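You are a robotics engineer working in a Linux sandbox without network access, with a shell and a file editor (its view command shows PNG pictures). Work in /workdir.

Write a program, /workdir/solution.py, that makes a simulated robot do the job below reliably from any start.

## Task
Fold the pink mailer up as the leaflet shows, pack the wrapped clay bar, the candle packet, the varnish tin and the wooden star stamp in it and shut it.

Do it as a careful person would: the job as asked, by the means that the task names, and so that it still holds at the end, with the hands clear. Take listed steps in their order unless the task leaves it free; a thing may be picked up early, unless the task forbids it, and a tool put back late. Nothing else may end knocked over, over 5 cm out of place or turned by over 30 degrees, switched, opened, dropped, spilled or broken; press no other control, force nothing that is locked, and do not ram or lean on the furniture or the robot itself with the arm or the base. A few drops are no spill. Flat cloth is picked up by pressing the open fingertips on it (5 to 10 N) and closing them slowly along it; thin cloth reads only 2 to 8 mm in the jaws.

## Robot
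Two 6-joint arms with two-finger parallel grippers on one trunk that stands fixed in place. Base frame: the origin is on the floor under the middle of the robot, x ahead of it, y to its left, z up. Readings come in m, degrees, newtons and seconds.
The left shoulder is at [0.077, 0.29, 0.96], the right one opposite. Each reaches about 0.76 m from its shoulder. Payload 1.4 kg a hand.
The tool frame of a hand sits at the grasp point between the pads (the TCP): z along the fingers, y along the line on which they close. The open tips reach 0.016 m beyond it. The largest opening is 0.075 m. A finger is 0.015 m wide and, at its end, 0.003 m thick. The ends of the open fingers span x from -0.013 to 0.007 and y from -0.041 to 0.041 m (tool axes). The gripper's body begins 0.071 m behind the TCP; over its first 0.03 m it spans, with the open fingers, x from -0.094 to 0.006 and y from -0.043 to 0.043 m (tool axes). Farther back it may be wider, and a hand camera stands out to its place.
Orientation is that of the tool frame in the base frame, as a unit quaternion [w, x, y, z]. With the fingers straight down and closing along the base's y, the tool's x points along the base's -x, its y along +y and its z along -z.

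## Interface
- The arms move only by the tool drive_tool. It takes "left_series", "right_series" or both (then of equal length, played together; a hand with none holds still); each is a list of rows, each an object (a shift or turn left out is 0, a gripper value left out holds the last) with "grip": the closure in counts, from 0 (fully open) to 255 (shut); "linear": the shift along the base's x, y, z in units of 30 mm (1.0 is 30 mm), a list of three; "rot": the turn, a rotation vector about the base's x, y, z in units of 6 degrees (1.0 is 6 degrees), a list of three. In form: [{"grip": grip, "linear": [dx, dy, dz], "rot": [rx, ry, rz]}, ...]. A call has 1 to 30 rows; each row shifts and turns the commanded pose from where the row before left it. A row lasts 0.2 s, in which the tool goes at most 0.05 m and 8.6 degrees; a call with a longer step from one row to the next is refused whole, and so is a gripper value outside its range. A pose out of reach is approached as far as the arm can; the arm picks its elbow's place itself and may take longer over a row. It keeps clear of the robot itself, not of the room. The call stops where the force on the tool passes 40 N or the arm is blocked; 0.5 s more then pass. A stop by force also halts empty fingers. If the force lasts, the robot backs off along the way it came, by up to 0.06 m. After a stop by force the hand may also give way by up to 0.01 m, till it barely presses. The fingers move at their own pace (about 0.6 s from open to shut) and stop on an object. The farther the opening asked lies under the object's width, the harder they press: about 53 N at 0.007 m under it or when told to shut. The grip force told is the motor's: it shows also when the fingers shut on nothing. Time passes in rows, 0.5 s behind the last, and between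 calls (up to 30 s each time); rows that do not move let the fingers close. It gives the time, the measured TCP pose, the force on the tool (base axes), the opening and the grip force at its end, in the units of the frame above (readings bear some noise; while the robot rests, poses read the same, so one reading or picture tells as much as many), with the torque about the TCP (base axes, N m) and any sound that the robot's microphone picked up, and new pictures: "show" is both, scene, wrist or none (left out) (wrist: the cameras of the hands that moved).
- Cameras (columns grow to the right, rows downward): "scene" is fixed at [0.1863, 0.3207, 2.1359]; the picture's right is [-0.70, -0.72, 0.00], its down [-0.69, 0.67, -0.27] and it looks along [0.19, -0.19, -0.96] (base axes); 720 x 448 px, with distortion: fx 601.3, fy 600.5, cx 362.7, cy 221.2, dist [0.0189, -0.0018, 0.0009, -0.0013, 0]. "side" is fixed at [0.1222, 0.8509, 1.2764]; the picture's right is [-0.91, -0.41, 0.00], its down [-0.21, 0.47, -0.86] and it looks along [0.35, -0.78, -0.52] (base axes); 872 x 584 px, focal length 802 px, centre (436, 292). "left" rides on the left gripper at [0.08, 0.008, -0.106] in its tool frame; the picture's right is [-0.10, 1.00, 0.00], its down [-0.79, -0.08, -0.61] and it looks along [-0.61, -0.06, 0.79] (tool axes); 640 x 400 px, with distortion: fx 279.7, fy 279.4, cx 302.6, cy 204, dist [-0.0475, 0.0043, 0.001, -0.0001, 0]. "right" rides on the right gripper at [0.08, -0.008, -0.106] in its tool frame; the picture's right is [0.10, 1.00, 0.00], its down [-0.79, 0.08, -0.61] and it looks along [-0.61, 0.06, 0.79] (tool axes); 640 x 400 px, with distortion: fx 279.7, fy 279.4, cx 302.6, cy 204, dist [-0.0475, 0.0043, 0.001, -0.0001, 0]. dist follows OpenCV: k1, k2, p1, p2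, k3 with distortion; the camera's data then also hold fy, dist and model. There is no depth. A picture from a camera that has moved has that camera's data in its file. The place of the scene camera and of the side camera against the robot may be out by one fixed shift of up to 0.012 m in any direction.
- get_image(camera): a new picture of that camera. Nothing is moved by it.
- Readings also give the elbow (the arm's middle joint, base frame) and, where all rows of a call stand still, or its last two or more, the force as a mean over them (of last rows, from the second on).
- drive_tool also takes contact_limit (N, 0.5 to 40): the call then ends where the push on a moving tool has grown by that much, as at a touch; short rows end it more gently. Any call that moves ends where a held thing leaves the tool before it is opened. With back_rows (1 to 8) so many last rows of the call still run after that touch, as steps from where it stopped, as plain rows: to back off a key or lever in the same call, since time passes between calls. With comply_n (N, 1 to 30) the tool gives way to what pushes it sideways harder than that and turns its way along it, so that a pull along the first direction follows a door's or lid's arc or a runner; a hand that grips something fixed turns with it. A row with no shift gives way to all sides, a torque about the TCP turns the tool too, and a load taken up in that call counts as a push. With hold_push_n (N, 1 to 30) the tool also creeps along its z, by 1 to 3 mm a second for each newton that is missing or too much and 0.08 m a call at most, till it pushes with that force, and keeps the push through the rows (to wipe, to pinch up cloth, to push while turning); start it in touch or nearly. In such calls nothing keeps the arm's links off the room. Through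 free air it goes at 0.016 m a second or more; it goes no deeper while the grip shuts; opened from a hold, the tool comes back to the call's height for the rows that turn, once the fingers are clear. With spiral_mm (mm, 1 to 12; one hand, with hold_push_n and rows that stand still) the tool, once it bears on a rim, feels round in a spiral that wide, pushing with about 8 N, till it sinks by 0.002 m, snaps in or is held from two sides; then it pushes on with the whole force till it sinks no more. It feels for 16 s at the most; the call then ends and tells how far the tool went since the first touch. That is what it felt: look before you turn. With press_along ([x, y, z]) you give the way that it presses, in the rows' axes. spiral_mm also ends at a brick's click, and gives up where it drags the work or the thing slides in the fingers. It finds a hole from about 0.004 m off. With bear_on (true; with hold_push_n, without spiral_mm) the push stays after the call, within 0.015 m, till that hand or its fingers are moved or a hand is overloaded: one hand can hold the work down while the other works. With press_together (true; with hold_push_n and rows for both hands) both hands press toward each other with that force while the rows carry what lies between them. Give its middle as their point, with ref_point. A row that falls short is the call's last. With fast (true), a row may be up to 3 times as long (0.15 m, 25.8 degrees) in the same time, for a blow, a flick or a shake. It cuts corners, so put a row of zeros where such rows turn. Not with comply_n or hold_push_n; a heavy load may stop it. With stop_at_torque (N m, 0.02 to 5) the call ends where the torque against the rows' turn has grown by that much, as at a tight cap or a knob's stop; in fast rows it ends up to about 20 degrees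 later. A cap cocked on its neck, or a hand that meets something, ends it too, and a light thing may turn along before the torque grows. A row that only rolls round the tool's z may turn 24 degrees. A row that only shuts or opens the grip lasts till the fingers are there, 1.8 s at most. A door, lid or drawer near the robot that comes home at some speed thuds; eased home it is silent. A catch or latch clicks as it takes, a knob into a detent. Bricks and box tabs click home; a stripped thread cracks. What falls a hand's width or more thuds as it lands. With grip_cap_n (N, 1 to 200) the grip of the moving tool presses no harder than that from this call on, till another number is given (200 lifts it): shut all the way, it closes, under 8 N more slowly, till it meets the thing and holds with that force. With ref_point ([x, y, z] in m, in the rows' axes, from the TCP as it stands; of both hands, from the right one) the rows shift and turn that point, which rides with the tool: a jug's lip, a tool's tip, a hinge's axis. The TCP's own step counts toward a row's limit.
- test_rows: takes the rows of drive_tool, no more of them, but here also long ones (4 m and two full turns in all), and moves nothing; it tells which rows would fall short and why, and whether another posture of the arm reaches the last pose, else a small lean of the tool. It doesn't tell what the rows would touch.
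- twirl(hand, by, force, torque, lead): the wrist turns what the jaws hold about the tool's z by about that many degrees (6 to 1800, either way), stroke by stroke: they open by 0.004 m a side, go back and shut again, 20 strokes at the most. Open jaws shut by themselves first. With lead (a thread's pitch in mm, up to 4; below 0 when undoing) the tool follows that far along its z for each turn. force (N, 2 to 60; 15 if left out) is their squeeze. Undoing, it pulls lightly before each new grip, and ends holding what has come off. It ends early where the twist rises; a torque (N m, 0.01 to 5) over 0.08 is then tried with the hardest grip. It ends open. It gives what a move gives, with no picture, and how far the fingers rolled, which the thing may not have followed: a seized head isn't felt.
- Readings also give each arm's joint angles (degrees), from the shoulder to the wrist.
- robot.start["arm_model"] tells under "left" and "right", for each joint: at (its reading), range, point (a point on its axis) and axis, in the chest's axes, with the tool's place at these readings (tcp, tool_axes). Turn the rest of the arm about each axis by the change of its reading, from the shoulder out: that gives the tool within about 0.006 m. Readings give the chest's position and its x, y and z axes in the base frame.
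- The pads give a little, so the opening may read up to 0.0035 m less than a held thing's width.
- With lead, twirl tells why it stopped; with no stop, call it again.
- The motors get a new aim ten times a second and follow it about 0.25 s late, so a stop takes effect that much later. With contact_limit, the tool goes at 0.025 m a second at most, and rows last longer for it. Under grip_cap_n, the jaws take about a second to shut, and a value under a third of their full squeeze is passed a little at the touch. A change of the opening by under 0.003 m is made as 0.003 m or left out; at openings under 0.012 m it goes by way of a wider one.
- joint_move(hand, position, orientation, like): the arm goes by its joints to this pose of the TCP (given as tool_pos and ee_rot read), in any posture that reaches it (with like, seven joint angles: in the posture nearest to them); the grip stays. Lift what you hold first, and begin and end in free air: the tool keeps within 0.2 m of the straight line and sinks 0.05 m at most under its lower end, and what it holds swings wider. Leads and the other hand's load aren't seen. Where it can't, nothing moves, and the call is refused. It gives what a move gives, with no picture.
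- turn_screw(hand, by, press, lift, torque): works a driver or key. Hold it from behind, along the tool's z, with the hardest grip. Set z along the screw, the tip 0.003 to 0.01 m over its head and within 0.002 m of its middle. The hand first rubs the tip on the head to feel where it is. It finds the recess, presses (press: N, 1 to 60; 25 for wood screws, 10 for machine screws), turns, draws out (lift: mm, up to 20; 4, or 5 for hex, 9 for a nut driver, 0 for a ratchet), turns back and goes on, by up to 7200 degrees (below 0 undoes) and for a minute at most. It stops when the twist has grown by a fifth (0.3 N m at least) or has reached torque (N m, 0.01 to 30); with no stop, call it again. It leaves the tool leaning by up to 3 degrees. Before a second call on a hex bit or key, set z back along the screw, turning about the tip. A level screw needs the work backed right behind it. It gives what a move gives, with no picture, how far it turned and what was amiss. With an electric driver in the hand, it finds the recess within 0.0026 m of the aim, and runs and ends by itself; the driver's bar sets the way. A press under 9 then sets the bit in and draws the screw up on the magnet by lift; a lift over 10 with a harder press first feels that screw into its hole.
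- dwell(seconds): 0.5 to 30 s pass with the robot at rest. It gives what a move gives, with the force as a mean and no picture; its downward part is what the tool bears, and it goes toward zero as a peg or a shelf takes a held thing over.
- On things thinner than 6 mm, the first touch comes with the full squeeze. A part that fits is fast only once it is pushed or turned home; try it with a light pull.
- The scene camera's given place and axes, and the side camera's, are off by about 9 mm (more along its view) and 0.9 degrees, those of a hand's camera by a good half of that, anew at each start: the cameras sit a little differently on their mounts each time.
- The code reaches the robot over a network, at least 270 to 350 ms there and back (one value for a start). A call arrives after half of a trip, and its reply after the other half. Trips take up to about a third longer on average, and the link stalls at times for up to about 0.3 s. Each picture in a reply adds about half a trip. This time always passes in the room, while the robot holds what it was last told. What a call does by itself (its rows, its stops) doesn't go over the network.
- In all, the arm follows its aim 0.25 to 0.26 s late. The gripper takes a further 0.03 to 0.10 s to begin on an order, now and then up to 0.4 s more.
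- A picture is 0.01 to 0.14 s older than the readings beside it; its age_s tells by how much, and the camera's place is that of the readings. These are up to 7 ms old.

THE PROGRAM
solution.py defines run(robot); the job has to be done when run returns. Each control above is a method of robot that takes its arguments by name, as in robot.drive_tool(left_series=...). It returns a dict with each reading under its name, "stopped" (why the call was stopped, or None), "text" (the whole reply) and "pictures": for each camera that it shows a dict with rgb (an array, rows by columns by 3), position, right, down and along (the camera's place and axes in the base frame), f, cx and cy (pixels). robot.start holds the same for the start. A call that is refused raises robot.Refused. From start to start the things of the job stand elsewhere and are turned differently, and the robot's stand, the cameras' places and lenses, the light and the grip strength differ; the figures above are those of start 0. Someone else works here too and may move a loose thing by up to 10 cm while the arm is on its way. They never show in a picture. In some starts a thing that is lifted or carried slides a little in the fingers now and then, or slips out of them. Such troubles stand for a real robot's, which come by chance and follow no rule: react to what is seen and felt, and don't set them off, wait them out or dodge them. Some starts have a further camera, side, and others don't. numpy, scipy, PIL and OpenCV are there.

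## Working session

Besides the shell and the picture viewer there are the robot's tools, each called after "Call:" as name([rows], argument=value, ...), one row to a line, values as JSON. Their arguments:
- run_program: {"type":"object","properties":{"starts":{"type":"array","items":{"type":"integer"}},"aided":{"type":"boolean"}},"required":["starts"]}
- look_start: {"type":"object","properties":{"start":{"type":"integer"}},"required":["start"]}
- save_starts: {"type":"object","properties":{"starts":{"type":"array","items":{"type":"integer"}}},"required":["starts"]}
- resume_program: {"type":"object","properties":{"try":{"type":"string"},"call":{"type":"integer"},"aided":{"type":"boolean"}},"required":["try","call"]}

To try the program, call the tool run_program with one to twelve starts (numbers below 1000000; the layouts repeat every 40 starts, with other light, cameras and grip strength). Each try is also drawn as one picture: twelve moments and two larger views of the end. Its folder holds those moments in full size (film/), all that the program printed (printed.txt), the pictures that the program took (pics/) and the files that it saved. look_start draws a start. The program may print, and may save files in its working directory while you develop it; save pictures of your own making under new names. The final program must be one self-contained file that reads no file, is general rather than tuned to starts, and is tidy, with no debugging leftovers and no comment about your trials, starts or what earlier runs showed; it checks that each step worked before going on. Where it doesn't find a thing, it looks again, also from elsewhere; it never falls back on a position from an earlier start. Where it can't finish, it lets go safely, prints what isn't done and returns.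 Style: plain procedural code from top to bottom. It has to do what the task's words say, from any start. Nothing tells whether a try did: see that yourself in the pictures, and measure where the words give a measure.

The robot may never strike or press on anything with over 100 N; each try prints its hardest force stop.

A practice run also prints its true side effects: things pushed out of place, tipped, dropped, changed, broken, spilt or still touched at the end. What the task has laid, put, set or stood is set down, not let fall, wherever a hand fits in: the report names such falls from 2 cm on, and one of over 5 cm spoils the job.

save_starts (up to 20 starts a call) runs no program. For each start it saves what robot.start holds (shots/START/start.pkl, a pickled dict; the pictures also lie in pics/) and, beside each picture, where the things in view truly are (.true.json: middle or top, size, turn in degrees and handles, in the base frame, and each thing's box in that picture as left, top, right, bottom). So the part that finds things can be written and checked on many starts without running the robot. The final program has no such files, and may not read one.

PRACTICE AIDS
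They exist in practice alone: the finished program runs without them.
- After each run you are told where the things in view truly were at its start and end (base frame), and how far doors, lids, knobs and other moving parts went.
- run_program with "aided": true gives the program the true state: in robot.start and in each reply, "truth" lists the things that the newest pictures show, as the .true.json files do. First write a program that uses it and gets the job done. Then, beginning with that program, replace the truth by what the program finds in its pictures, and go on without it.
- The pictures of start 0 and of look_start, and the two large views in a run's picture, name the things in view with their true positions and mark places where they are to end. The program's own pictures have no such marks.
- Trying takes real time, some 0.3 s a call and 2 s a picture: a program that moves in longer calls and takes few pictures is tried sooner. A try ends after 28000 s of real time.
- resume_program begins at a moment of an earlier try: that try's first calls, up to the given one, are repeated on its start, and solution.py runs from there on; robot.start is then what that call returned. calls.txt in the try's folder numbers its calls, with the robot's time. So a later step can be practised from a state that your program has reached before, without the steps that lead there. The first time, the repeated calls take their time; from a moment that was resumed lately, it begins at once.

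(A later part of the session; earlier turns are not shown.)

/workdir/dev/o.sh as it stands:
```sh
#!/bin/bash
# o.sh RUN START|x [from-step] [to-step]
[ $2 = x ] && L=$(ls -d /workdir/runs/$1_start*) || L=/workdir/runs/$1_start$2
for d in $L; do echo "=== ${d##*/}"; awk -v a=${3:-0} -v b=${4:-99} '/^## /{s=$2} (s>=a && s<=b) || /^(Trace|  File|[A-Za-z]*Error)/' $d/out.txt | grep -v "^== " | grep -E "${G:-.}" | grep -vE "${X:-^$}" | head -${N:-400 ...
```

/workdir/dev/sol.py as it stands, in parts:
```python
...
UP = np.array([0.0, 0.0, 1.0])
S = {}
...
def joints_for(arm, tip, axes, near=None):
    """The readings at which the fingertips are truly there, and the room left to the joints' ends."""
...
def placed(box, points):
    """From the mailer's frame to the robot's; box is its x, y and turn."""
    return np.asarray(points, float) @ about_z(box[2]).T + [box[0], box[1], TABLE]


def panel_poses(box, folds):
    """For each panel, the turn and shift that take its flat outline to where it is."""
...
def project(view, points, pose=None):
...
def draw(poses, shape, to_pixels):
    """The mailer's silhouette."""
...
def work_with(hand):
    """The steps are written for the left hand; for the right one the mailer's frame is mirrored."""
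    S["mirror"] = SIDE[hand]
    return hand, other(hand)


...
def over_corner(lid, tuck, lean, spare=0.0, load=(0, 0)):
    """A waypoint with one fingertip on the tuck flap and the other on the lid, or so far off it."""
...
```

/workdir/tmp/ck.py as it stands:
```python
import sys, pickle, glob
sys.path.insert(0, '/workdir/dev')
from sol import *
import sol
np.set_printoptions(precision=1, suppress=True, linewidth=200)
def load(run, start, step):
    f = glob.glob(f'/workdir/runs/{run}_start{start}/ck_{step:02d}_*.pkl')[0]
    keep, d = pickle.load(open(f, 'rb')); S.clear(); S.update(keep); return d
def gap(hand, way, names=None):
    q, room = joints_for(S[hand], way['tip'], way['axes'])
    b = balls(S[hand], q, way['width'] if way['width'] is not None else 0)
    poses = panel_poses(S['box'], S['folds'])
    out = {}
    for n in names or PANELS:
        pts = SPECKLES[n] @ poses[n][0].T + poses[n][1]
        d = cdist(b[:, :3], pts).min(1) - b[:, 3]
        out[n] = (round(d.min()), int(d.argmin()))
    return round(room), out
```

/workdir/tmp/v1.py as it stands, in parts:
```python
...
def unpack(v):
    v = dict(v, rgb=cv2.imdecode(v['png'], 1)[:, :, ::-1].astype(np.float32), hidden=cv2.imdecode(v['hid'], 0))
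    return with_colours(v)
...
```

```bash
cd /workdir && G="light|firm|slack|^## (9|10)" W=130 dev/o.sh 088 x 9 10 | sed -E 's/ (RFE|LFE|RO|LO|RT|LT|RI|LI|LID)=[-0-9]+//g' | grep -vE "^=== 088_start(9|12|24|34)"
```

```text
=== 088_start1
## 9 lock_side left
[412] light g54.6 |r [90 15 24] e[-1 -2 -2] F[-1 3 -4] w1.9 | dM[0 0 0] F=88 LBE=81 RBE=92
[416] light g13.2 |r [91 14 24] e[1 -3 -3] F[-1 3 -3] w2.6 | dM[0 0 0] F=88 LBE=81 RBE=91
[421] firm 8 g54.9 |r [89 6 5] e[-1 -1 1] F[0 3 -18] w2.2 | dM[0 -1 0] F=88 LBE=81 RBE=92
[441] slack 0.0 8 g9.4 |l [-89 4 27] e[2 5 6] F[0 0 -1] w9.1 | 
## 10 lock_side right
[484] slack 0.0 8 g9.0 |r [89 2 27] e[-2 3 6] F[0 1 -2] w9.1 | 
=== 088_start10
## 9 lock_side left
[317] light g60.0 |r [90 16 25] e[-1 0 -1] F[0 0 0] w1.9 | dM[1 -1 0] F=88 LBE=78 RBE=90
[321] light g14.4 |r [89 17 26] e[-1 0 -1] F[0 0 1] w2.5 | dM[1 -2 0] F=88 LBE=78 RBE=90
[327] firm 12 g60.3 |r [89 8 8] e[-1 2 4] F[0 2 -18] w2.1 | dM[1 -2 0] F=88 LBE=81 RBE=91
[347] slack 0.0 8 g9.2 |l [-88 0 26] e[2 1 6] F[0 1 -2] w9.3 | 
## 10 lock_side right
[387] slack 0.0 8 g9.6 |r [87 4 26] e[-3 5 5] F[0 1 -3] w9.2 | 
=== 088_start16
## 9 lock_side right
[330] light g9.0 |l [-91 14 25] e[0 -3 -1] F[1 3 -5] w2.7 | dM[1 -2 1] F=88 LBE=91 RBE=84
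[338] firm 20 g59.0 |l [-91 7 8] e[-1 0 5] F[0 1 -16] w2.3 | dM[0 -2 1] F=88 LBE=92 RBE=84
[358] slack 0.0 8 g42.2 |r [89 2 25] e[-1 2 4] F[0 0 -1] w8.7 | 
[359] slack 8.8 200 g59.2 |r [89 1 24] e[-2 1 3] F[0 0 0] w8.7 | 
[360] slack 9.2 200 g59.2 |r [89 1 24] e[-2 1 3] F[0 0 0] w8.7 | 
 at lock_side:1844>squeeze_home:1796>slacken:1740
[389] light g9.3 |l [-89 17 27] e[0 0 -1] F[0 -1 2] w2.7 | dM[1 4 2] t1 F=89 LBE=91
[398] light g14.0 |l [-90 16 25] e[2 -2 -4] F[0 1 -1] w2.7 | dM[0 4 2] F=88 LBE=91
[405] firm 16 g58.5 |l [-90 14 8] e[0 7 4] F[0 0 -17] w2.3 | dM[0 3 2] F=88 LBE=92
[425] slack 0.0 8 g10.3 |r [91 -3 17] e[0 -2 -3] F[0 0 1] w9.1 | 
## 10 lock_side left
[477] slack 0.0 8 g10.3 |l [-89 3 27] e[1 3 6] F[1 1 -4] w9.1 | 
=== 088_start18
## 9 lock_side left
[314] light g9.5 |r [90 17 26] e[-1 1 1] F[-1 2 -3] w2.7 | dM[0 -1 0] F=88 LBE=81 RBE=92
[318] firm 5 g9.4 |r [90 5 5] e[0 -2 1] F[0 0 -13] w2.9 | dM[0 -1 0] F=88 LBE=84 RBE=91
[322] light g33.7 |r [89 15 28] e[-4 -3 -2] F[0 2 -1] w0.5 | dM[-1 0 1] F=88 B=55 RBE=82
[352] light g3.0 |r [90 16 26] e[-1 0 1] F[0 2 -4] w1.6 | dM[1 -1 0] F=89 B=57 RBE=67
[356] light g36.3 |r [90 17 28] e[0 0 -1] F[-1 1 -2] w0.5 | dM[1 -1 0] F=89 B=57 RBE=67
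[387] light g2.0 |r [89 16 26] e[-2 1 1] F[-1 3 -4] w1.6 | dM[1 0 0] F=89 B=58 RBE=65
[391] light g37.8 |r [88 17 28] e[-2 1 0] F[0 2 -3] w0.5 | dM[1 0 0] F=89 B=58 RBE=65
[421] light g2.3 |r [89 17 26] e[-1 1 0] F[0 1 -2] w1.4 | dM[1 0 0] F=89 B=59 RBE=64
=== 088_start2
## 9 lock_side right
[324] light g9.4 |l [-90 15 26] e[0 -2 -1] F[1 3 -4] w2.5 | dM[0 -2 0] F=88 LBE=91 RBE=81
[329] firm 8 g11.2 |l [-91 5 7] e[-1 -2 3] F[0 2 -17] w2.8 | dM[0 -2 0] F=88 LBE=91 RBE=82
[333] light g33.5 |l [-90 14 25] e[2 -5 -2] F[0 3 -4] w0.9 | dM[1 -1 0] F=88 B=57 LBE=82
[364] light g1.6 |l [-90 15 24] e[-1 -3 -3] F[1 2 -2] w1.9 | dM[-2 -1 0] F=88 B=60 LBE=74
[368] light g52.9 |l [-91 15 23] e[0 -1 -3] F[0 1 -2] w0.9 | dM[-2 -1 0] F=88 LBE=71 RBE=81
[399] light g1.4 |l [-90 15 25] e[0 -1 -1] F[0 2 -3] w1.9 | dM[-1 0 0] F=88 B=60 LBE=71
[403] light g58.5 |l [-89 16 25] e[0 -1 -3] F[0 2 -2] w0.6 | dM[-1 0 0] F=89 B=60 LBE=71
[438] light g3.2 |l [-90 16 26] e[1 -1 -1] F[0 3 -5] w1.5 | dM[0 0 0] F=88 B=60 LBE=65
=== 088_start21
## 9 lock_side left
[358] light g59.8 |r [90 16 26] e[0 1 3] F[0 0 0] w2.0 | dM[-1 0 0] F=88 LBE=83 RBE=90
[362] light g14.2 |r [90 16 25] e[0 0 1] F[0 0 1] w2.5 | dM[-1 0 0] F=88 LBE=83 RBE=90
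[368] firm 12 g60.1 |r [91 7 7] e[1 0 3] F[0 2 -17] w2.1 | dM[-1 0 0] F=88 LBE=83 RBE=91
[388] slack 0.0 8 g9.8 |l [-88 3 28] e[2 4 8] F[0 1 -3] w9.2 | 
## 10 lock_side right
[430] slack 0.0 8 g10.0 |r [89 2 27] e[-2 3 6] F[0 0 -1] w9.2 | 
=== 088_start3
## 9 lock_side left
[322] light g7.6 |r [89 16 27] e[-2 0 1] F[-1 5 -7] w2.9 | dM[0 -2 0] F=88 B=72 RBE=93
[326] firm 5 g8.3 |r [91 5 6] e[1 -1 2] F[0 2 -17] w2.9 | dM[0 -3 0] F=88 LBE=86 RBE=91
[330] light g12.8 |r [90 18 28] e[-3 0 -3] F[0 1 0] w2.6 | dM[0 -2 0] F=88 B=58 RBE=92
[335] firm 8 g53.2 |r [89 5 7] e[-1 -2 3] F[0 4 -19] w2.2 | dM[1 -2 0] F=88 LBE=77 RBE=93
[355] slack 0.0 8 g11.3 |l [-88 2 26] e[3 2 5] F[0 1 -2] w9.0 | 
[398] light g53.4 |r [89 15 25] e[-1 0 0] F[0 2 -2] w2.0 | dM[1 -1 -1] F=89 RBE=90
[402] light g12.9 |r [89 16 28] e[0 0 0] F[-1 2 -1] w2.6 | dM[2 -1 -1] F=89 RBE=90
[408] firm 12 g53.7 |r [90 6 7] e[-1 0 3] F[0 3 -18] w2.2 | dM[2 -1 -1] F=89 LBE=86 RBE=91
[428] slack 0.0 8 g11.5 |l [-89 -1 19] e[1 -1 -2] F[0 0 0] w8.8 | 
[471] light g7.9 |r [90 16 25] e[-1 1 0] F[0 3 -5] w2.7 | dM[0 -2 0] F=88 RBE=92
[475] firm 5 g53.5 |r [90 6 6] e[0 -1 3] F[0 3 -17] w2.2 | dM[0 -2 -1] F=89 RBE=91
[495] slack 0.0 8 g11.1 |l [-89 -1 20] e[1 -1 -1] F[0 0 0] w8.8 | 
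[537] light g8.0 |r [90 16 26] e[-1 0 0] F[-1 4 -6] w2.7 | dM[0 -2 0] F=88 RBE=92
[541] firm 5 g53.5 |r [90 6 7] e[0 -1 3] F[0 2 -17] w2.2 | dM[1 -2 0] F=89 LBE=85 RBE=91
[561] slack 0.0 8 g12.2 |l [-90 0 19] e[0 0 -2] F[0 0 0] w8.8 | 
=== 088_start8
## 9 lock_side right
[326] light g56.0 |l [-90 16 26] e[0 -1 1] F[1 2 -3] w2.0 | dM[1 -2 0] F=88 LBE=91 RBE=81
[330] light g14.0 |l [-89 17 26] e[0 0 0] F[0 0 0] w2.3 | dM[1 -2 0] F=88 B=70 LBE=91
[335] firm 8 g56.6 |l [-91 7 7] e[0 1 3] F[1 2 -18] w2.3 | dM[1 -2 0] F=88 LBE=91 RBE=82
[384] light g56.1 |l [-91 15 25] e[0 -2 -4] F[0 2 -2] w2.0 | dM[0 -1 1] F=88 LBE=89
[388] light g13.0 |l [-90 16 25] e[1 -1 -2] F[0 1 -2] w2.3 | dM[0 -1 1] F=88 LBE=90
[392] firm 5 g56.0 |l [-89 6 7] e[1 -1 3] F[1 4 -19] w2.3 | dM[0 -1 1] F=89 LBE=92
[412] slack 0.0 8 g9.7 |r [89 1 22] e[-1 1 1] F[0 1 -1] w9.0 | 
## 10 lock_side left
[453] slack 0.0 8 g8.9 |l [-88 3 29] e[2 3 8] F[0 1 -4] w9.4 | 
```

```bash
cd /workdir && W=175 dev/o.sh 088 3 9 9 | sed -n 4,42p | sed -E 's/ (RFE|RO|RT|RI|LID|RBE)=[-0-9]+//g'; W=175 dev/o.sh 088 8 9 9 | sed -n 5,32p | sed -E 's/ (LFE|LO|LT|LI|LID|LBE)=[-0-9]+//g'
```

```text
[322] light g7.6 |r [89 16 27] e[-2 0 1] F[-1 5 -7] w2.9 | dM[0 -2 0] F=88 B=72 LFE=94 LO=40
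[326] firm 5 g8.3 |r [91 5 6] e[1 -1 2] F[0 2 -17] w2.9 | dM[0 -3 0] F=88 LFE=94 LBE=86 LO=38
[330] light g12.8 |r [90 18 28] e[-3 0 -3] F[0 1 0] w2.6 | dM[0 -2 0] F=88 B=58 LFE=94 LO=38
[335] firm 8 g53.2 |r [89 5 7] e[-1 -2 3] F[0 4 -19] w2.2 | dM[1 -2 0] F=88 LFE=94 LBE=77 LO=38
 ! 338 drive_tool the right forearm leant on something, up to 6 N
[342] inspect v16 err[-2.7 2.5 0.4] F-7 || [429.1 5.4 -90.1] F=88 B=81
[350] over |l [-71 -3 38] e[1 -3 0] F[-1 0 -2] w46.5 | dM[-3 -3 0] LFE=94 LBE=93 LO=90 LT=74 LI=54
[352] roll |l [-81 1 26] e[2 1 5] F[1 1 -4] w22.4 | dM[-3 -3 0] LFE=92 LBE=90 LO=89 LT=68 LI=94
[354] shut |l [-88 2 26] e[2 2 5] F[0 1 -3] w8.5 | dM[-3 -3 0] LFE=90 LBE=90 LO=90 LT=68 LI=112
[355] slack 0.0 8 g11.3 |l [-88 2 26] e[3 2 5] F[0 1 -2] w9.0 | 
[357] slide |l [-87 0 22] e[3 0 5] F[1 3 -15] w8.8 | dM[-3 -3 0] LFE=90 LBE=90 LO=90 LT=64 LI=116
[359] slide |l [-87 -1 18] e[3 -1 5] F[1 3 -18] w9.1 | dM[-3 -3 0] LFE=90 LBE=90 LO=90 LT=64 LI=116
[361] slide |l [-87 -2 12] e[4 -2 2] F[1 2 -21] w9.4 | dM[-3 -3 0] LFE=90 LBE=90 LO=90 LT=64 LI=116
[363] slide |l [-87 -4 3] e[4 -3 -5] F[0 1 -21] w9.4 | dM[-3 -3 0] LFE=90 LBE=90 LO=90 LT=63 LI=116
[370] inspect v17 err[-2.7 -2.3 -0.5] LT-14 LI+10 || [429 6.4 -89.1] F=88 B=82 LT=41 LI=70
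Setback: the left wall's tabs have not gone home
 at lock_side:1848
[371] setback |l [-117 -46 167] e[-2 -3 -1] F[0 -1 5] w75.0 |r [88 5 6] e[-2 -1 2] F[0 3 -17] w2.2 | dM[2 -3 0] F=88 B=82 LT=41 LI=70
[383] inspect v18 err[-5.1 -1.1 -0.4] TK-6 LBE+13 LT-28 LI+11 || [424.5 -5.8 -89.1] F=79 B=72 LFE=89 LBE=77 LO=51 LT=41 LI=69
[385] unmoved -359 [-1.4 -1.1 0 ]
[387] pinch front wall |l [-50 -55 27] e[0 2 1] F[0 -1 1] w2.1 | 
[392] inspect v19 err[-1.2 -0.7 -1.1] LBE+13 LT-27 LI+12 RI-7 || [420.5 -5.9 -89.1] F=89 B=70 LFE=89 LBE=77 LO=50 LT=41 LI=69
[398] light g53.4 |r [89 15 25] e[-1 0 0] F[0 2 -2] w2.0 | dM[1 -1 -1] F=89 LFE=89 LO=50 LT=41 LI=69
[402] light g12.9 |r [89 16 28] e[0 0 0] F[-1 2 -1] w2.6 | dM[2 -1 -1] F=89 LFE=89 LO=50 LT=41 LI=69
[408] firm 12 g53.7 |r [90 6 7] e[-1 0 3] F[0 3 -18] w2.2 | dM[2 -1 -1] F=89 LFE=89 LBE=86 LO=49 LI=69
[415] inspect v20 err[-2.9 1.4 -0.2] F-7 LT-27 LI+12 RI-9 RW+7 || [421.4 -4.9 -89.1] F=89 B=89 LT=41 LI=69
[423] over |l [-73 -7 31] e[-1 -7 -7] F[-1 0 0] w46.8 | dM[-1 -3 0] LFE=89 LBE=89 LO=85 LT=47 LI=90
[425] roll |l [-83 -2 18] e[0 -2 -3] F[0 0 0] w24.4 | dM[-1 -3 0] LFE=89 LBE=89 LO=89 LT=60 LI=103
[427] shut |l [-89 -1 19] e[1 -1 -2] F[0 1 -1] w8.3 | dM[-1 -3 0] LFE=90 LBE=90 LO=90 LT=64 LI=116
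[428] slack 0.0 8 g11.5 |l [-89 -1 19] e[1 -1 -2] F[0 0 0] w8.8 | 
[430] slide |l [-89 -3 15] e[2 -3 -1] F[1 2 -12] w8.8 | dM[-1 -3 0] LFE=90 LBE=90 LO=90 LT=64 LI=116
[432] slide |l [-88 -4 13] e[2 -4 0] F[1 2 -16] w9.0 | dM[-1 -3 0] LFE=90 LBE=90 LO=90 LT=66 LI=113
[434] slide |l [-88 -5 10] e[3 -5 0] F[1 2 -20] w9.4 | dM[-1 -3 0] LFE=90 LBE=90 LO=90 LT=68 LI=112
[436] slide |l [-88 -7 0] e[2 -7 -8] F[0 1 -20] w9.1 | dM[-1 -3 0] LFE=90 LBE=90 LO=90 LT=72 LI=108
[444] inspect v21 err[-2 0.8 -0.4] F-7 LT-14 LI+9 RI-9 RW+7 || [421.4 -4.9 -89.1] F=89 B=89 LT=41 LI=70
Setback: the left wall's tabs have not gone home
 at lock_side:1848
[445] setback |l [-115 -41 169] e[-1 0 1] F[0 0 3] w75.0 |r [91 6 7] e[-1 1 3] F[0 2 -18] w2.2 | dM[-1 -2 0] F=89 B=89 LT=41 LI=70
[456] inspect v22 err[-2.7 -0.1 -0.4] LBE+13 LT-18 LI+11 LW-6 || [420 -21 -90.1] F=79 B=72 LFE=89 LBE=77 LO=51 LT=41 LI=69
[330] light g14.0 |l [-89 17 26] e[0 0 0] F[0 0 0] w2.3 | dM[1 -2 0] F=88 B=70 RFE=93 RO=42
[335] firm 8 g56.6 |l [-91 7 7] e[0 1 3] F[1 2 -18] w2.3 | dM[1 -2 0] F=88 RFE=93 RBE=82 RO=41
[342] inspect v16 err[0.2 -1.6 -0 ] || [430.5 0.4 -90.2] F=88 B=87
[350] over |r [71 -2 38] e[0 -2 0] F[1 -1 -1] w47.2 | dM[2 0 0] RFE=92 RBE=90 RO=90 RT=99 RI=23
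[352] roll |r [82 1 27] e[-1 1 6] F[0 1 -4] w22.6 | dM[2 0 0] RFE=91 RBE=90 RO=90 RT=99 RI=60
[354] shut |r [85 1 28] e[-5 2 7] F[0 1 -1] w12.9 | dM[3 -1 0] RFE=90 RBE=90 RO=90 RT=69 RI=111
Setback: the inner wall does not come home
 at lock_side:1844>squeeze_home:1795
[355] setback |l [-92 5 7] e[0 1 3] F[0 2 -17] w2.0 |r [85 1 28] e[-5 2 7] F[0 1 -1] w12.9 | dM[3 -1 0] RFE=90 RBE=90 RO=90 RT=69 RI=111
[368] inspect v17 err[0.1 0.2 0.4] LBE+6 || [413.5 -0.5 -92.2] F=80 B=73
[371] unmoved 24 [-1.5 -1.7 0 ]
[373] pinch front wall |r [49 -55 26] e[-1 2 1] F[1 -1 1] w2.0 | 
[378] inspect v18 err[-0.9 -0.3 0.9] RBE+10 RO+12 RT-50 RI-57 || [415.5 -1.5 -92.2] F=88 B=71 RFE=87 RBE=80 RO=50 RT=52 RI=60
[384] light g56.1 |l [-91 15 25] e[0 -2 -4] F[0 2 -2] w2.0 | dM[0 -1 1] F=88 RFE=87 RO=50 RT=52 RI=60
[388] light g13.0 |l [-90 16 25] e[1 -1 -2] F[0 1 -2] w2.3 | dM[0 -1 1] F=88 RFE=87 RO=50 RT=52 RI=60
[392] firm 5 g56.0 |l [-89 6 7] e[1 -1 3] F[1 4 -19] w2.3 | dM[0 -1 1] F=89 RFE=87 RO=50 RT=52 RI=60
[399] inspect v19 err[-0.5 -1.9 0.3] RT-50 RI-58 || [416.5 -1.5 -92.2] F=89 B=86 RT=52 RI=60
[407] over |r [75 -5 33] e[3 -5 -5] F[0 -1 0] w46.4 | dM[2 0 0] RFE=89 RBE=89 RO=85 RT=60 RI=77
[409] roll |r [83 -1 21] e[0 -1 0] F[0 1 -3] w24.6 | dM[2 0 0] RFE=89 RBE=89 RO=88 RT=76 RI=86
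[411] shut |r [89 0 22] e[-1 0 1] F[0 1 -1] w8.6 | dM[2 0 0] RFE=90 RBE=90 RO=90 RT=68 RI=112
[412] slack 0.0 8 g9.7 |r [89 1 22] e[-1 1 1] F[0 1 -1] w9.0 | 
[414] slide |r [90 0 20] e[0 0 3] F[-1 2 -13] w9.0 | dM[2 0 0] RFE=90 RBE=90 RO=90 RT=72 RI=108
 ! 415 drive_tool heard: click, click
[416] slide |r [90 -1 18] e[0 -1 5] F[-1 2 -18] w9.4 | dM[2 0 0] RFE=90 RBE=90 RO=90 RT=80 RI=100
[421] seat |r [89 0 58] e[0 0 -3] F[0 0 -19] w0.0 | dM[2 -1 0] RFE=90 RBE=90 RO=90 RT=90 RI=91
[430] inspect v20 err[-0.5 -2 0.7] RI+12 || [415.5 7.5 -93.2] F=89 B=87 RFE=90 RBE=90 RO=90 RT=88 RI=91
```

```bash
cd /workdir && for s in 1 10 16 21 8; do G="inspect|over|roll|shut|slide|click|^## (9|10)" W=150 dev/o.sh 088 $s 9 10 | sed -E 's/ (RFE|LFE|LBE|RBE|LID|RO|LO)=[-0-9]+//g; s/dM\[[^]]*\]//; s/inspect.*\|\| \[[^]]*\]/insp/' | awk '/insp/{last=$0; next} /over/{print last} {print}' | cut -c1-110; done
```

```text
=== 088_start1
## 9 lock_side left
[428] insp F=88 B=84
[436] over |l [-70 1 39] e[2 1 1] F[-1 -1 -3] w46.7 |  LT=93 LI=30
[438] roll |l [-82 4 26] e[1 4 5] F[0 0 -2] w22.6 |  LT=92 LI=68
[440] shut |l [-88 4 27] e[2 4 6] F[0 0 -2] w8.5 |  LT=69 LI=111
[443] slide |l [-89 4 25] e[1 4 8] F[1 1 -13] w9.3 |  LT=77 LI=103
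 ! 444 drive_tool heard: click, click
[445] slide |l [-90 4 19] e[0 5 6] F[1 1 -16] w9.4 |  LT=80 LI=100
## 10 lock_side right
[471] insp F=88 B=87 LT=88 LI=93
[479] over |r [70 -1 37] e[-2 -1 -1] F[1 -1 -2] w47.2 |  LT=88 LI=93 RT=99 RI=24
[481] roll |r [82 2 25] e[-2 2 4] F[0 1 -3] w24.3 |  LT=88 LI=93 RT=99 RI=59
[483] shut |r [89 2 27] e[-2 2 6] F[-1 1 -3] w8.5 |  LT=88 LI=92 RT=70 RI=110
 ! 485 drive_tool heard: click, click
[486] slide |r [88 1 23] e[-2 1 6] F[-1 2 -14] w9.3 |  LT=88 LI=92 RT=80 RI=100
=== 088_start10
## 9 lock_side left
[334] insp F=88 B=87
[342] over |l [-71 -4 34] e[1 -4 -4] F[-1 -1 0] w46.5 |  LT=98 LI=29
[344] roll |l [-82 0 26] e[2 0 5] F[1 1 -4] w22.9 |  LT=99 LI=60
[346] shut |l [-89 0 26] e[2 0 5] F[0 1 -2] w8.5 |  LT=75 LI=105
 ! 348 drive_tool heard: click, click
[349] slide |l [-89 -1 23] e[1 -1 6] F[1 2 -14] w9.3 |  LT=80 LI=100
## 10 lock_side right
[374] insp F=88 B=88 LT=90 LI=91
[382] over |r [70 1 36] e[-2 1 -2] F[1 -1 0] w46.9 |  LT=90 LI=90 RT=99 RI=27
[384] roll |r [80 4 25] e[-3 4 4] F[0 0 -2] w24.4 |  LT=90 LI=90 RT=83 RI=77
[386] shut |r [87 5 26] e[-3 5 5] F[0 1 -4] w8.5 |  LT=90 LI=90 RT=72 RI=108
 ! 388 drive_tool heard: click, click
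[389] slide |r [88 4 24] e[-3 4 7] F[-1 2 -15] w9.3 |  LT=90 LI=90 RT=80 RI=100
=== 088_start16
## 9 lock_side right
[345] insp F=88 B=86
[353] over |r [70 -1 38] e[-2 -1 0] F[1 -1 -1] w47.1 |  RT=99 RI=24
[355] roll |r [82 2 24] e[-2 2 3] F[0 0 -2] w24.3 |  RT=98 RI=60
[357] shut |r [89 2 25] e[-1 2 4] F[0 0 -1] w8.7 |  RT=75 RI=106
 ! 378 drive_tool heard: click, click
[412] insp F=88 B=91 RT=81
[420] over |r [78 -7 30] e[6 -7 -8] F[0 0 0] w46.7 |  RT=81 RI=98
[422] roll |r [85 -4 17] e[1 -4 -4] F[0 1 -1] w24.7 |  RT=81 RI=98
[424] shut |r [91 -3 17] e[0 -3 -4] F[0 1 0] w8.4 |  RT=83 RI=98
[427] slide |r [91 -4 15] e[0 -4 -2] F[0 2 -11] w9.1 |  RT=83 RI=98
[429] slide |r [91 -4 14] e[0 -4 1] F[-1 2 -17] w9.1 |  RT=83 RI=98
[431] slide |r [90 -5 11] e[0 -4 1] F[0 2 -19] w9.5 |  RT=83 RI=98
[433] slide |r [90 -5 2] e[0 -5 -5] F[0 1 -20] w9.1 |  RT=83 RI=97
## 10 lock_side left
[464] insp F=89 B=91 RT=89 RI=91
[472] over |l [-71 0 36] e[1 0 -2] F[0 -1 -1] w46.7 |  LT=99 LI=26 RT=89 RI=91
[474] roll |l [-83 2 26] e[0 3 5] F[1 1 -5] w23.2 |  LT=98 LI=60 RT=89 RI=91
[476] shut |l [-89 3 27] e[1 3 6] F[1 1 -4] w8.4 |  LT=69 LI=111 RT=90 RI=91
[479] slide |l [-89 2 25] e[1 2 8] F[1 2 -16] w9.1 |  LT=80 LI=100 RT=90 RI=91
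[481] slide |l [-90 2 8] e[1 2 -5] F[0 0 -14] w9.5 |  LT=83 LI=97 RT=90 RI=91
[483] slide |l [-90 1 4] e[1 1 -5] F[0 0 -18] w9.5 |  LT=83 LI=97 RT=90 RI=91
[485] slide |l [-90 0 4] e[1 0 -4] F[0 1 -23] w9.5 |  LT=83 LI=97 RT=90 RI=91
=== 088_start21
## 9 lock_side left
[375] insp F=88 B=88
[383] over |l [-70 0 38] e[1 0 0] F[-1 -1 -2] w46.6 |  LT=99 LI=25
[385] roll |l [-83 3 28] e[0 3 7] F[1 1 -4] w22.8 |  LT=98 LI=61
[387] shut |l [-88 3 28] e[2 3 7] F[0 1 -3] w8.5 |  LT=75 LI=106
 ! 389 drive_tool heard: click, click
[390] slide |l [-89 2 26] e[2 3 9] F[1 3 -15] w9.2 |  LT=81 LI=100
## 10 lock_side right
[417] insp F=88 B=88 LT=90 LI=91
[425] over |r [70 -1 38] e[-2 0 0] F[1 -1 -1] w46.6 |  LT=90 LI=91 RT=99 RI=24
[427] roll |r [83 2 25] e[-1 2 4] F[0 0 -3] w24.1 |  LT=90 LI=91 RT=99 RI=60
[429] shut |r [89 2 27] e[-1 3 6] F[0 0 -1] w8.5 |  LT=90 LI=90 RT=71 RI=109
[432] slide |r [89 1 25] e[-1 2 8] F[-1 2 -14] w9.2 |  LT=90 LI=90 RT=75 RI=105
 ! 433 drive_tool heard: click, click
[434] slide |r [89 2 23] e[-1 2 10] F[-1 2 -19] w9.4 |  LT=90 LI=90 RT=80 RI=100
=== 088_start8
## 9 lock_side right
[342] insp F=88 B=87
[350] over |r [71 -2 38] e[0 -2 0] F[1 -1 -1] w47.2 |  RT=99 RI=23
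[352] roll |r [82 1 27] e[-1 1 6] F[0 1 -4] w22.6 |  RT=99 RI=60
[354] shut |r [85 1 28] e[-5 2 7] F[0 1 -1] w12.9 |  RT=69 RI=111
[399] insp F=89 B=86 RT=52 RI=60
[407] over |r [75 -5 33] e[3 -5 -5] F[0 -1 0] w46.4 |  RT=60 RI=77
[409] roll |r [83 -1 21] e[0 -1 0] F[0 1 -3] w24.6 |  RT=76 RI=86
[411] shut |r [89 0 22] e[-1 0 1] F[0 1 -1] w8.6 |  RT=68 RI=112
[414] slide |r [90 0 20] e[0 0 3] F[-1 2 -13] w9.0 |  RT=72 RI=108
 ! 415 drive_tool heard: click, click
[416] slide |r [90 -1 18] e[0 -1 5] F[-1 2 -18] w9.4 |  RT=80 RI=100
## 10 lock_side left
[440] insp F=89 B=88 RT=88 RI=92
[448] over |l [-70 1 36] e[2 1 -2] F[-1 -1 -2] w46.8 |  LT=99 LI=26 RT=89 RI=92
[450] roll |l [-82 3 27] e[1 3 6] F[0 1 -4] w23.0 |  LT=99 LI=60 RT=89 RI=92
[452] shut |l [-88 3 28] e[2 3 8] F[1 1 -4] w8.6 |  LT=74 LI=106 RT=89 RI=92
 ! 454 drive_tool heard: click, click
[455] slide |l [-88 2 25] e[2 2 8] F[1 3 -16] w9.4 |  LT=81 LI=100 RT=89 RI=92
```

```bash
cd /workdir && W=175 dev/o.sh 088 1 7 8 | sed -n 2,48p | grep -vE "unmoved|pinch"; W=190 dev/o.sh 088 16 9 9 | grep -A4 Setback | tail -3;  W=190 dev/o.sh 088 16 17 17 | tail -22
```

```text
## 7 fold_ears left
Setback: the mailer has been moved
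[233] setback |l [-50 -61 124] e[0 -1 -1] F[0 0 2] w56.0 |r [199 513 243] e[0 0 3] F[0 0 -2] w40.3 | dM[1 9 -1] F=75 B=72 LID=-26
[241] inspect v12 err[-0.9 -6.5 -0.6] RBE+20 RT-6 RW+10 || [434.4 60.7 -176.4] F=75 B=72 LID=-26
[266] inspect v13 err[5.8 1.5 0.6] LT+46 RBE+20 RT-6 || [425.8 -3.1 -90.4] F=80 B=65
[270] ear |l [-56 -51 32] e[2 -9 2] F[2 -2 -3] w0.0 | dM[-1 6 1] F=80 B=65 LFE=165
[276] ear |l [-60 60 37] e[-2 5 4] F[4 4 -6] w0.0 | dM[-1 7 0] F=80 B=44 LID=-28 LFE=90 LBE=151
[284] raised |l [-92 -4 93] e[1 -4 1] F[3 1 -1] w0.0 |r [52 -68 22] e[3 -2 -3] F[0 0 -12] w2.1 | dM[-7 4 2] F=80 B=53 LFE=89 LBE=86 LO=85 LT=6 LI=5
[289] inspect v14 err[-0.1 0.6 0.5] LT+45 RBE+20 RT-6 || [427.7 -8.2 -91.4] F=80 B=53 LFE=89
Setback: the left ears and flap have not stayed
 at fold_ears:1729
[290] setback |l [-133 -81 170] e[-2 -1 2] F[0 0 5] w75.0 |r [47 -64 22] e[3 -3 -3] F[0 0 -12] w2.1 | dM[-1 0 0] F=80 B=53 LFE=89
[301] inspect v15 err[-1.7 2.7 0.3] B-6 LO-25 LT+44 LW+7 || [427.7 -8.2 -91.4] F=76 B=53 LID=-28 LFE=89 LBE=82 LO=42
[311] inspect v16 err[-0 2.2 0.1] LT+44 RT-9 || [427.7 -8.2 -91.4] F=81 B=54 LFE=89
[317] raised |l [-92 -3 93] e[1 -2 1] F[4 1 -1] w0.0 |r [54 -61 21] e[4 -4 -4] F[0 -1 -11] w2.1 | dM[-7 -3 0] F=81 B=55 LFE=89 LBE=87 LO=86 LT=3
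[322] inspect v17 err[-0.9 0.9 -0.6] LT+43 RO+6 RT-8 || [430.6 -13.2 -91.4] F=81 B=55 LFE=89
Setback: the left ears and flap have not stayed
 at fold_ears:1729
[323] setback |l [-132 -77 172] e[1 1 4] F[0 0 3] w74.9 |r [49 -62 21] e[4 -4 -4] F[0 0 -12] w2.1 | dM[-1 -1 -1] F=81 B=55 LFE=89
[334] inspect v18 err[-2 2.3 -0.5] B-6 LO-22 LT+43 LW+6 || [430.6 -13.2 -91.4] F=76 B=55 LID=-28 LFE=89 LBE=82 LO=46
[348] inspect v19 err[-0.6 1.2 0.3] LT+43 RT-9 || [427.7 -7.2 -91.4] F=81 B=57 LFE=89
[354] raised |l [-92 -3 93] e[2 -3 1] F[3 1 -1] w0.0 |r [49 -63 21] e[4 -2 -4] F[0 0 -13] w2.1 | dM[-2 -1 -1] F=81 LFE=90 LBE=90 LO=90 LT=3
[359] inspect v20 err[-2 0.8 -0.3] LT+42 RO+6 RT-9 || [427.7 -8.2 -90.4] F=81 B=57 LFE=90
## 8 fold_ears right
[374] inspect v21 err[-0.8 -0.2 -0.5] LO-21 LT+42 RT-9 || [427.7 -8.2 -90.4] F=81 B=58 LFE=89 LBE=82 LO=48
[378] ear |r [55 -48 31] e[-3 -6 2] F[-2 -2 -4] w0.0 | dM[0 -1 0] F=81 LFE=89 LBE=82 LO=48 RFE=172
[384] ear |r [60 61 34] e[2 5 1] F[-5 6 -7] w0.0 | dM[0 -2 0] F=81 B=48 LFE=89 LO=48 RFE=95 RBE=150
[389] nudge |r [80 68 31] e[4 3 1] F[-3 -3 -1] w0.0 | dM[0 -2 0] t2 F=83 B=92 LFE=89 LBE=88 LO=47 RFE=95 RBE=82
[396] raised |r [91 -1 93] e[-2 -1 2] F[-3 1 -1] w0.0 |l [-53 -57 23] e[-2 -1 -2] F[0 0 -12] w2.1 | dM[1 -5 0] F=80 LFE=89 LBE=81 LO=47 RFE=95 RBE=89 RO=88 RT=6 RI=5
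[401] inspect v22 err[-0.9 -0 -0.4] LO-19 LT+42 RT-8 || [431.7 -7.3 -90.4] F=80 B=70 LFE=89 LBE=81 LO=47 RFE=95
[361] setback |l [-92 4 8] e[0 1 4] F[0 1 -16] w2.3 |r [89 1 24] e[-2 1 3] F[0 0 0] w8.7 | dM[2 -1 0] LFE=92 LBE=92 LO=44 RFE=90 RBE=90 RO=90 RT=78 RI=102
[375] inspect v18 err[5.3 -2.3 2.1] LBE+9 || [424.1 7.5 -88.6] F=88 B=83 LID=-30 LFE=92 LBE=81 LO=34
[377] unmoved -755 [-5.4 -1.2 0 ]
[717] pressed |r [-2 -42 142] e[1 7 0] F[1 -1 4] w62.3 | dM[-2 -3 0] F=89 B=91 LID=92 TK=88 LBE=90 LO=90 LT=89 LI=91 LW=103 RBE=90
[719] home |r [-1 -47 57] e[5 -8 -6] F[-1 1 -17] w0.0 | dM[-2 -3 0] F=89 B=91 LID=92 TK=88 LBE=90 LW=103 RFE=90 RT=89 RI=91 RW=101
[726] inspect v37 err[2 -4.1 -0.6] LID-13 || [418 -5.5 -70.6] F=89 B=91 LID=92 TK=88 RFE=90 RBE=90 RO=90 RT=89 RI=91 RW=101
Setback: the lid has not stayed shut
 at shut_lid:2040
[727] setback |l [-507 1 242] e[-1 -2 2] F[0 0 -2] w66.1 |r [80 -75 168] e[0 -1 0] F[1 0 -1] w74.5 | dM[5 1 -1] F=89 B=91 LID=92 TK=88 RFE=90 RBE=90 RO=90 RT=89 RI=91 RW=101
[735] inspect v38 err[7.6 4.7 0.2] B+7 LID-12 TK+9 || [418 -5.5 -70.6] F=89 B=91 LID=92 TK=88 LFE=90 LBE=90 LO=90 LT=89 LI=91 LW=103
 ! 736 drive_tool right hand out of reach, approached as far as the arm can: row 14 (row 14: the arm would meet the other arm; short by 0.033 m and 5.0 degrees)
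Setback: a move was cut short: out of reach
 at shut_lid:2035>travel:565
[737] setback |l [-127 -8 166] e[0 0 0] F[1 0 0] w74.9 |r [33 -34 150] e[0 0 0] F[-10 1 -20] w0.0 | dM[-2 9 0] F=89 LID=92 TK=88 LT=89 LW=103 RFE=90 RO=90 RT=89 RI=91 RW=101
[745] inspect v39 err[7.7 4.5 0.2] B+6 LID-14 TK+10 || [418 -5.5 -70.6] F=89 B=91 LID=92 TK=88 LFE=90 LBE=90 LO=90 LT=89 LI=91 LW=103
 ! 746 drive_tool right hand out of reach, approached as far as the arm can: row 14 (row 14: the arm would meet the other arm; short by 0.01 m and 2.0 degrees)
Setback: a move was cut short: out of reach
 at shut_lid:2035>travel:565
[747] setback |l [-139 -4 166] e[0 0 0] F[2 0 0] w74.9 |r [20 -34 145] e[0 0 0] F[-6 0 -11] w0.0 | dM[-2 9 0] F=89 B=91 LID=92 TK=88 LT=89 RFE=90 RO=90 RT=89 RI=91 RW=101
[755] inspect v40 err[7.7 4.5 0.1] B+6 LID-14 TK+10 || [418 -5.5 -70.6] F=89 B=91 LID=92 TK=88 LFE=90 LBE=90 LO=90 LT=89 LI=91 LW=103
 ! 756 drive_tool right hand out of reach, approached as far as the arm can: row 14 (row 14: the arm would meet the other arm; short by 0.012 m and 2.0 degrees)
Setback: a move was cut short: out of reach
 at shut_lid:2035>travel:565
[757] setback |l [-139 -3 165] e[0 0 0] F[2 0 1] w74.9 |r [20 -34 146] e[0 0 0] F[-7 1 -12] w0.0 | dM[-2 9 0] F=89 B=91 LID=92 TK=88 LT=89 RFE=90 RO=90 RT=89 RI=91 RW=101
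stopped early
```

```bash
cd /workdir && W=190 dev/o.sh 088 21 16 17 | grep -E "inspect|Setback|setback|prop|shifted|close \((8|20|34)" ; W=150 dev/o.sh 088 21 1 4 | head -30; cat > tmp/v2.py <<'EOF'
import sys; sys.path.insert(0,'/workdir/tmp')
from v1 import *
def overlay(d, states, out):
    ims=[]
    for v in d['views']:
        v=unpack(v); im=v['rgb'].astype(np.uint8)[:,:,::-1].copy()
        c=project(v, placed(d['box'],[0,0,50])).astype(int); r=int(200*v['focus'][0]/np.linalg.norm(v['pose'][0]-placed(d['box'],[0,0,50])))
        k=3 if v['name']=='scene' else 1.5
        im=cv2.resize(im,None,fx=k,fy=k,interpolation=cv2.INTER_CUBIC)
        for (box,folds),col in zip(states,[(0,255,0),(255,0,0)]):
            m=draw(panel_poses(box,folds), im.shape[:2], lambda p:(project(v,p)+0.5)*k-0.5)
            cv2.drawContours(im,cv2.findContours(m,cv2.RETR_LIST,cv2.CHAIN_APPROX_NONE)[0],-1,col,1)
        x0,y0=np.maximum(((c-r)*k).astype(int),0); im=im[y0:y0+int(2*r*k),x0:x0+int(2*r*k)]
        ims.append(cv2.resize(im,(int(im.shape[1]*480/im.shape[0]),480)))
    cv2.imwrite(out,np.hstack(ims))
if __name__=='__main__':
    d=pickle.load(open(glob.glob(f'/workdir/runs/{sys.argv[1]}/v_{int(sys.argv[2]):03d}_inspect.pkl')[0],'rb'))
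    overlay(d,[(d['truth'][0],{**d['folds'],**d['truth'][1]}), d['seen']] if d['truth'] else [d['seen']],'/workdir/tmp/o.png')
EOF
python3 tmp/v2.py 088_start16 37
```

```text
[569] inspect v31 err[2.9 -2 0.6] || [430.5 -6.7 -90 ] F=89 B=89 LFE=90 LBE=90 LO=90 LT=89 LI=90 RFE=90 RT=89
[585] inspect v32 err[-0.5 0.9 0.6] TK-6 || [430.5 -6.7 -91 ] TK=74 LFE=90 LT=89 RBE=90 RO=90 RT=89 RI=90
[619] shifted |r [199 15 116] e[1 -1 0] F[0 0 0] w55.7 |l [-60 61 116] e[1 -4 1] F[3 2 -9] w4.9 | dM[-2 -9 -2] B=91 LID=-3 TK=73 LFE=90 LBE=90 LO=90 LT=89 LI=90 LW=172 RT=89
[626] inspect v33 err[0.5 2.2 -0.4] || [419.5 -3.7 -71 ] F=90 LID=-11 TK=73 LW=104 RFE=90 RBE=90 RO=90 RT=89 RI=90 RW=101
[630] prop |l [-2 99 12] e[-6 6 -4] F[3 -1 -18] w65.0 | dM[-2 1 0] B=91 LID=-11 LBE=90 LO=90 LT=89 LI=90 LW=104 RBE=90 RI=90 RW=101
Setback: there is no clear way for the right arm
[631] setback |l [-2 99 12] e[-6 6 -4] F[3 -1 -18] w65.0 |r [87 -84 169] e[1 -1 1] F[0 -1 2] w74.8 | dM[-2 1 0] B=91 LID=-11 LBE=90 LO=90 LT=89 LI=90 LW=104 RBE=90 RI=90 RW=101
[642] inspect v34 err[0.9 2.4 0.5] || [413.5 -4.7 -70 ] F=90 B=91 LID=-11 TK=73 LFE=90 LBE=90 LO=90 LT=89 LI=90 LW=104
[645] prop |l [-1 98 12] e[-5 5 -4] F[2 -1 -17] w65.0 | dM[-2 2 0] B=91 LID=-11 LBE=90 LO=90 LT=89 LI=90 LW=104 RBE=90 RI=90 RW=101
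[649] close (8, 76) [-0 -0 0] |r [-9 43 179] e[-5 4 -1] F[0 0 -2] w45.6 | dM[-2 2 0] B=91 LID=8 TK=78 LBE=90 LO=90 LT=89 LI=90 LW=104 RBE=90 RW=101
[651] close (20, 84) [0 -0 0] |r [-9 15 163] e[-4 1 -1] F[0 0 -3] w45.6 | dM[-3 2 0] B=91 LID=23 TK=81 LBE=90 LO=90 LT=89 LI=90 LW=103 RBE=90 RW=101
[653] close (34, 92) [-0.3 -0.4 0.2] |r [-7 0 139] e[-2 6 0] F[-1 2 -5] w45.6 | dM[-3 2 0] B=91 LID=23 TK=106 LBE=90 LT=89 LI=90 LW=103 RBE=90 RT=89 RW=101
[688] inspect v35 err[4.1 -2.7 0.6] || [419.5 -7.7 -70 ] F=89 B=91 LID=92 TK=88 RFE=90 RBE=90 RO=90 RT=89 RI=90 RW=101
=== 088_start21
## 1 clear_away clay bar
[62] item v1 clay bar left [238.7 321.2 -41.1] err[-1 1.5 -0.6]
[64] down |l [282 107 8] e[-1 -1 0] F[3 1 -8] w68.0 | 
[66] grip |l [283 109 7] e[1 0 -1] F[2 0 -4] w18.1 | 
Setback: the jaws have missed the clay bar
 at clear_away:2065>park:1289>pick_up:1237
[67] setback |l [283 109 7] e[1 0 -1] F[2 0 -4] w18.1 |r [-481 312 244] e[1 0 1] F[1 0 1] w75.0 | dM[0 0 0] 
[80] inspect v2 err[-0.4 0.2 -0.1] || [422.9 82.4 106.5] 
[84] item v3 clay bar left [264.7 413.7 -35.1] err[-2.2 2.8 0.4]
[86] down |l [363 56 9] e[-1 -3 1] F[3 1 -7] w68.0 | 
[88] grip |l [364 57 8] e[0 -3 0] F[2 1 -6] w39.8 | 
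[89] carried |l [391 63 23] e[-1 -2 -1] F[1 2 -6] w39.8 | 
[90] set |l [391 62 9] e[-2 -4 1] F[2 2 -10] w39.8 | 
[94] item v4 clay bar left [255.1 441 -8.6] err[2.4 2.1 -0.1]
## 2 clear_away candle packet
## 3 clear_away varnish tin
## 4 clear_away star stamp
[104] item v5 star stamp right [438.4 -277.1 3.9] err[-3.8 -1.7 1.4]
[106] down |r [-351 83 9] e[1 0 1] F[0 -2 -6] w62.0 | 
[108] grip |r [-350 82 9] e[1 -1 0] F[0 -1 -6] w33.5 | 
 ! 109 drive_tool stopped in row 7 (right hand): the held thing left the tool
[111] carried |r [-440 139 26] e[-2 0 2] F[0 -2 -6] w0.0 | 
Setback: the star stamp has slipped out of the jaws
 at clear_away:2065>park:1290>carry:1253
[112] setback |l [392 64 95] e[-1 -2 3] F[0 0 1] w50.7 |r [-440 139 26] e[-2 0 2] F[0 -2 -6] w0.0 | dM[0 0 0] 
[124] inspect v6 err[-0.2 0.4 -0.1] || [422.9 82.4 106.5] 
[128] item v7 star stamp right [440.6 -295.9 10.1] err[-3.8 -1.4 -0.4]
[130] down |r [-369 87 10] e[-2 -1 2] F[0 -2 -8] w62.0 | 
[132] grip |r [-369 89 9] e[-1 1 1] F[0 -2 -7] w33.5 | 
```

View /workdir/tmp/o.png

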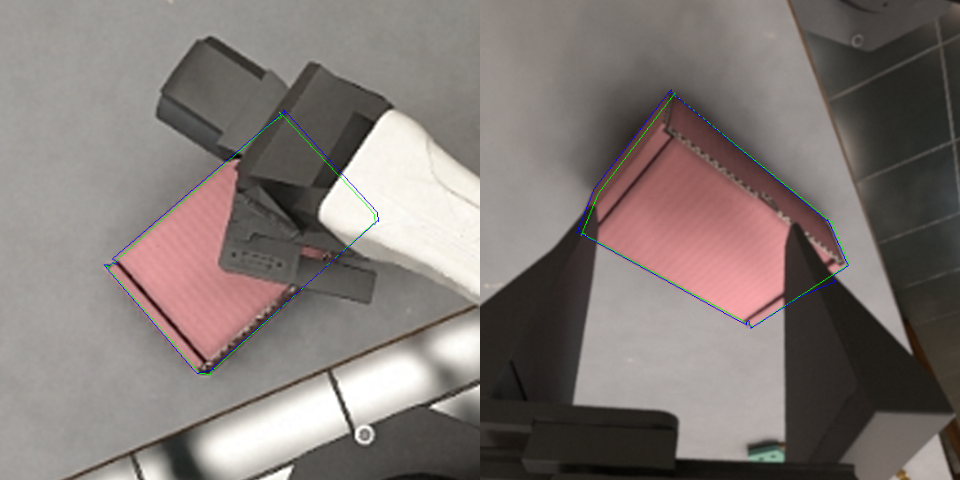

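```bash
cd /workdir && cat tmp/ck.py; cat > tmp/w1.py <<'EOF'
import sys; sys.path.insert(0,'/workdir/tmp')
from ck import *
for st in (21,1,8,10,16):
    load('088', st, 17)
    work_with('right'); out=[]
    for box in [(420,-4,-71),(435,-4,-71),(420,15,-71),(420,-4,-63),(420,-4,-80),(400,-4,-71)]:
        S['box']=np.array(box,float); r=[]
        for stage in [(-11,70,-12,24),(-11,70,-18,24),(-3,70,-12,24),(8,76,-7,20),(20,84,-4,14),(34,92,-2,8),(48,112,-12,0),(71,113,-33,0)]:
            w=over_corner(*stage); q,room=joints_for(S['right'],w['tip']+(40*UP if stage[0]<0 else 0),w['axes'])
            rr=np.minimum(q-S['right']['limits'][:,0],S['right']['limits'][:,1]-q)
            r.append(f'{room:4.0f}J{rr.argmin()+1}')
        print(st, box, ' '.join(r))
    if st==1: break
print(S['right']['limits'])
EOF
python3 tmp/w1.py
```

```text
import sys, pickle, glob
sys.path.insert(0, '/workdir/dev')
from sol import *
import sol
np.set_printoptions(precision=1, suppress=True, linewidth=200)
def load(run, start, step):
    f = glob.glob(f'/workdir/runs/{run}_start{start}/ck_{step:02d}_*.pkl')[0]
    keep, d = pickle.load(open(f, 'rb')); S.clear(); S.update(keep); return d
def gap(hand, way, names=None):
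    q, room = joints_for(S[hand], way['tip'], way['axes'])
    b = balls(S[hand], q, way['width'] if way['width'] is not None else 0)
    poses = panel_poses(S['box'], S['folds'])
    out = {}
    for n in names or PANELS:
        pts = SPECKLES[n] @ poses[n][0].T + poses[n][1]
        d = cdist(b[:, :3], pts).min(1) - b[:, 3]
        out[n] = (round(d.min()), int(d.argmin()))
    return round(room), out
21 (420, -4, -71)    4J4   24J4   15J4   24J4   27J4   32J4   41J6   41J6
21 (435, -4, -71)  -90J4   19J4    8J4   20J4   24J4   29J4   40J6   40J6
21 (420, 15, -71)  -90J4   23J4   13J4   23J4   27J4   33J4   43J6   43J6
21 (420, -4, -63)  -90J4   14J4    1J4   14J4   18J4   24J4   30J6   31J6
21 (420, -4, -80)   20J4   33J4   26J4   33J4   36J4   41J4   52J6   39J3
21 (400, -4, -71)   16J4   29J4   21J4   28J4   31J4   36J4   43J6   36J3
1 (420, -4, -71)   14J4   29J4   21J4   29J4   31J4   37J4   43J6   39J3
1 (435, -4, -71)  -90J4   25J4   16J4   25J4   28J4   34J4   42J6   42J6
1 (420, 15, -71)    9J4   28J4   19J4   28J4   31J4   37J4   46J6   41J3
1 (420, -4, -63)  -90J4   20J4    9J4   19J4   23J4   28J4   33J6   33J6
1 (420, -4, -80)   26J4   38J4   30J4   37J4   40J4   45J4   55J6   37J3
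1 (400, -4, -71)   21J4   33J4   26J4   32J4   35J4   40J4   45J6   35J3
[[-148.  173.]
 [ -88.  118.]
 [   2.  175.]
 [ -88.   88.]
 [   2.  178.]
 [-118.  118.]]
```

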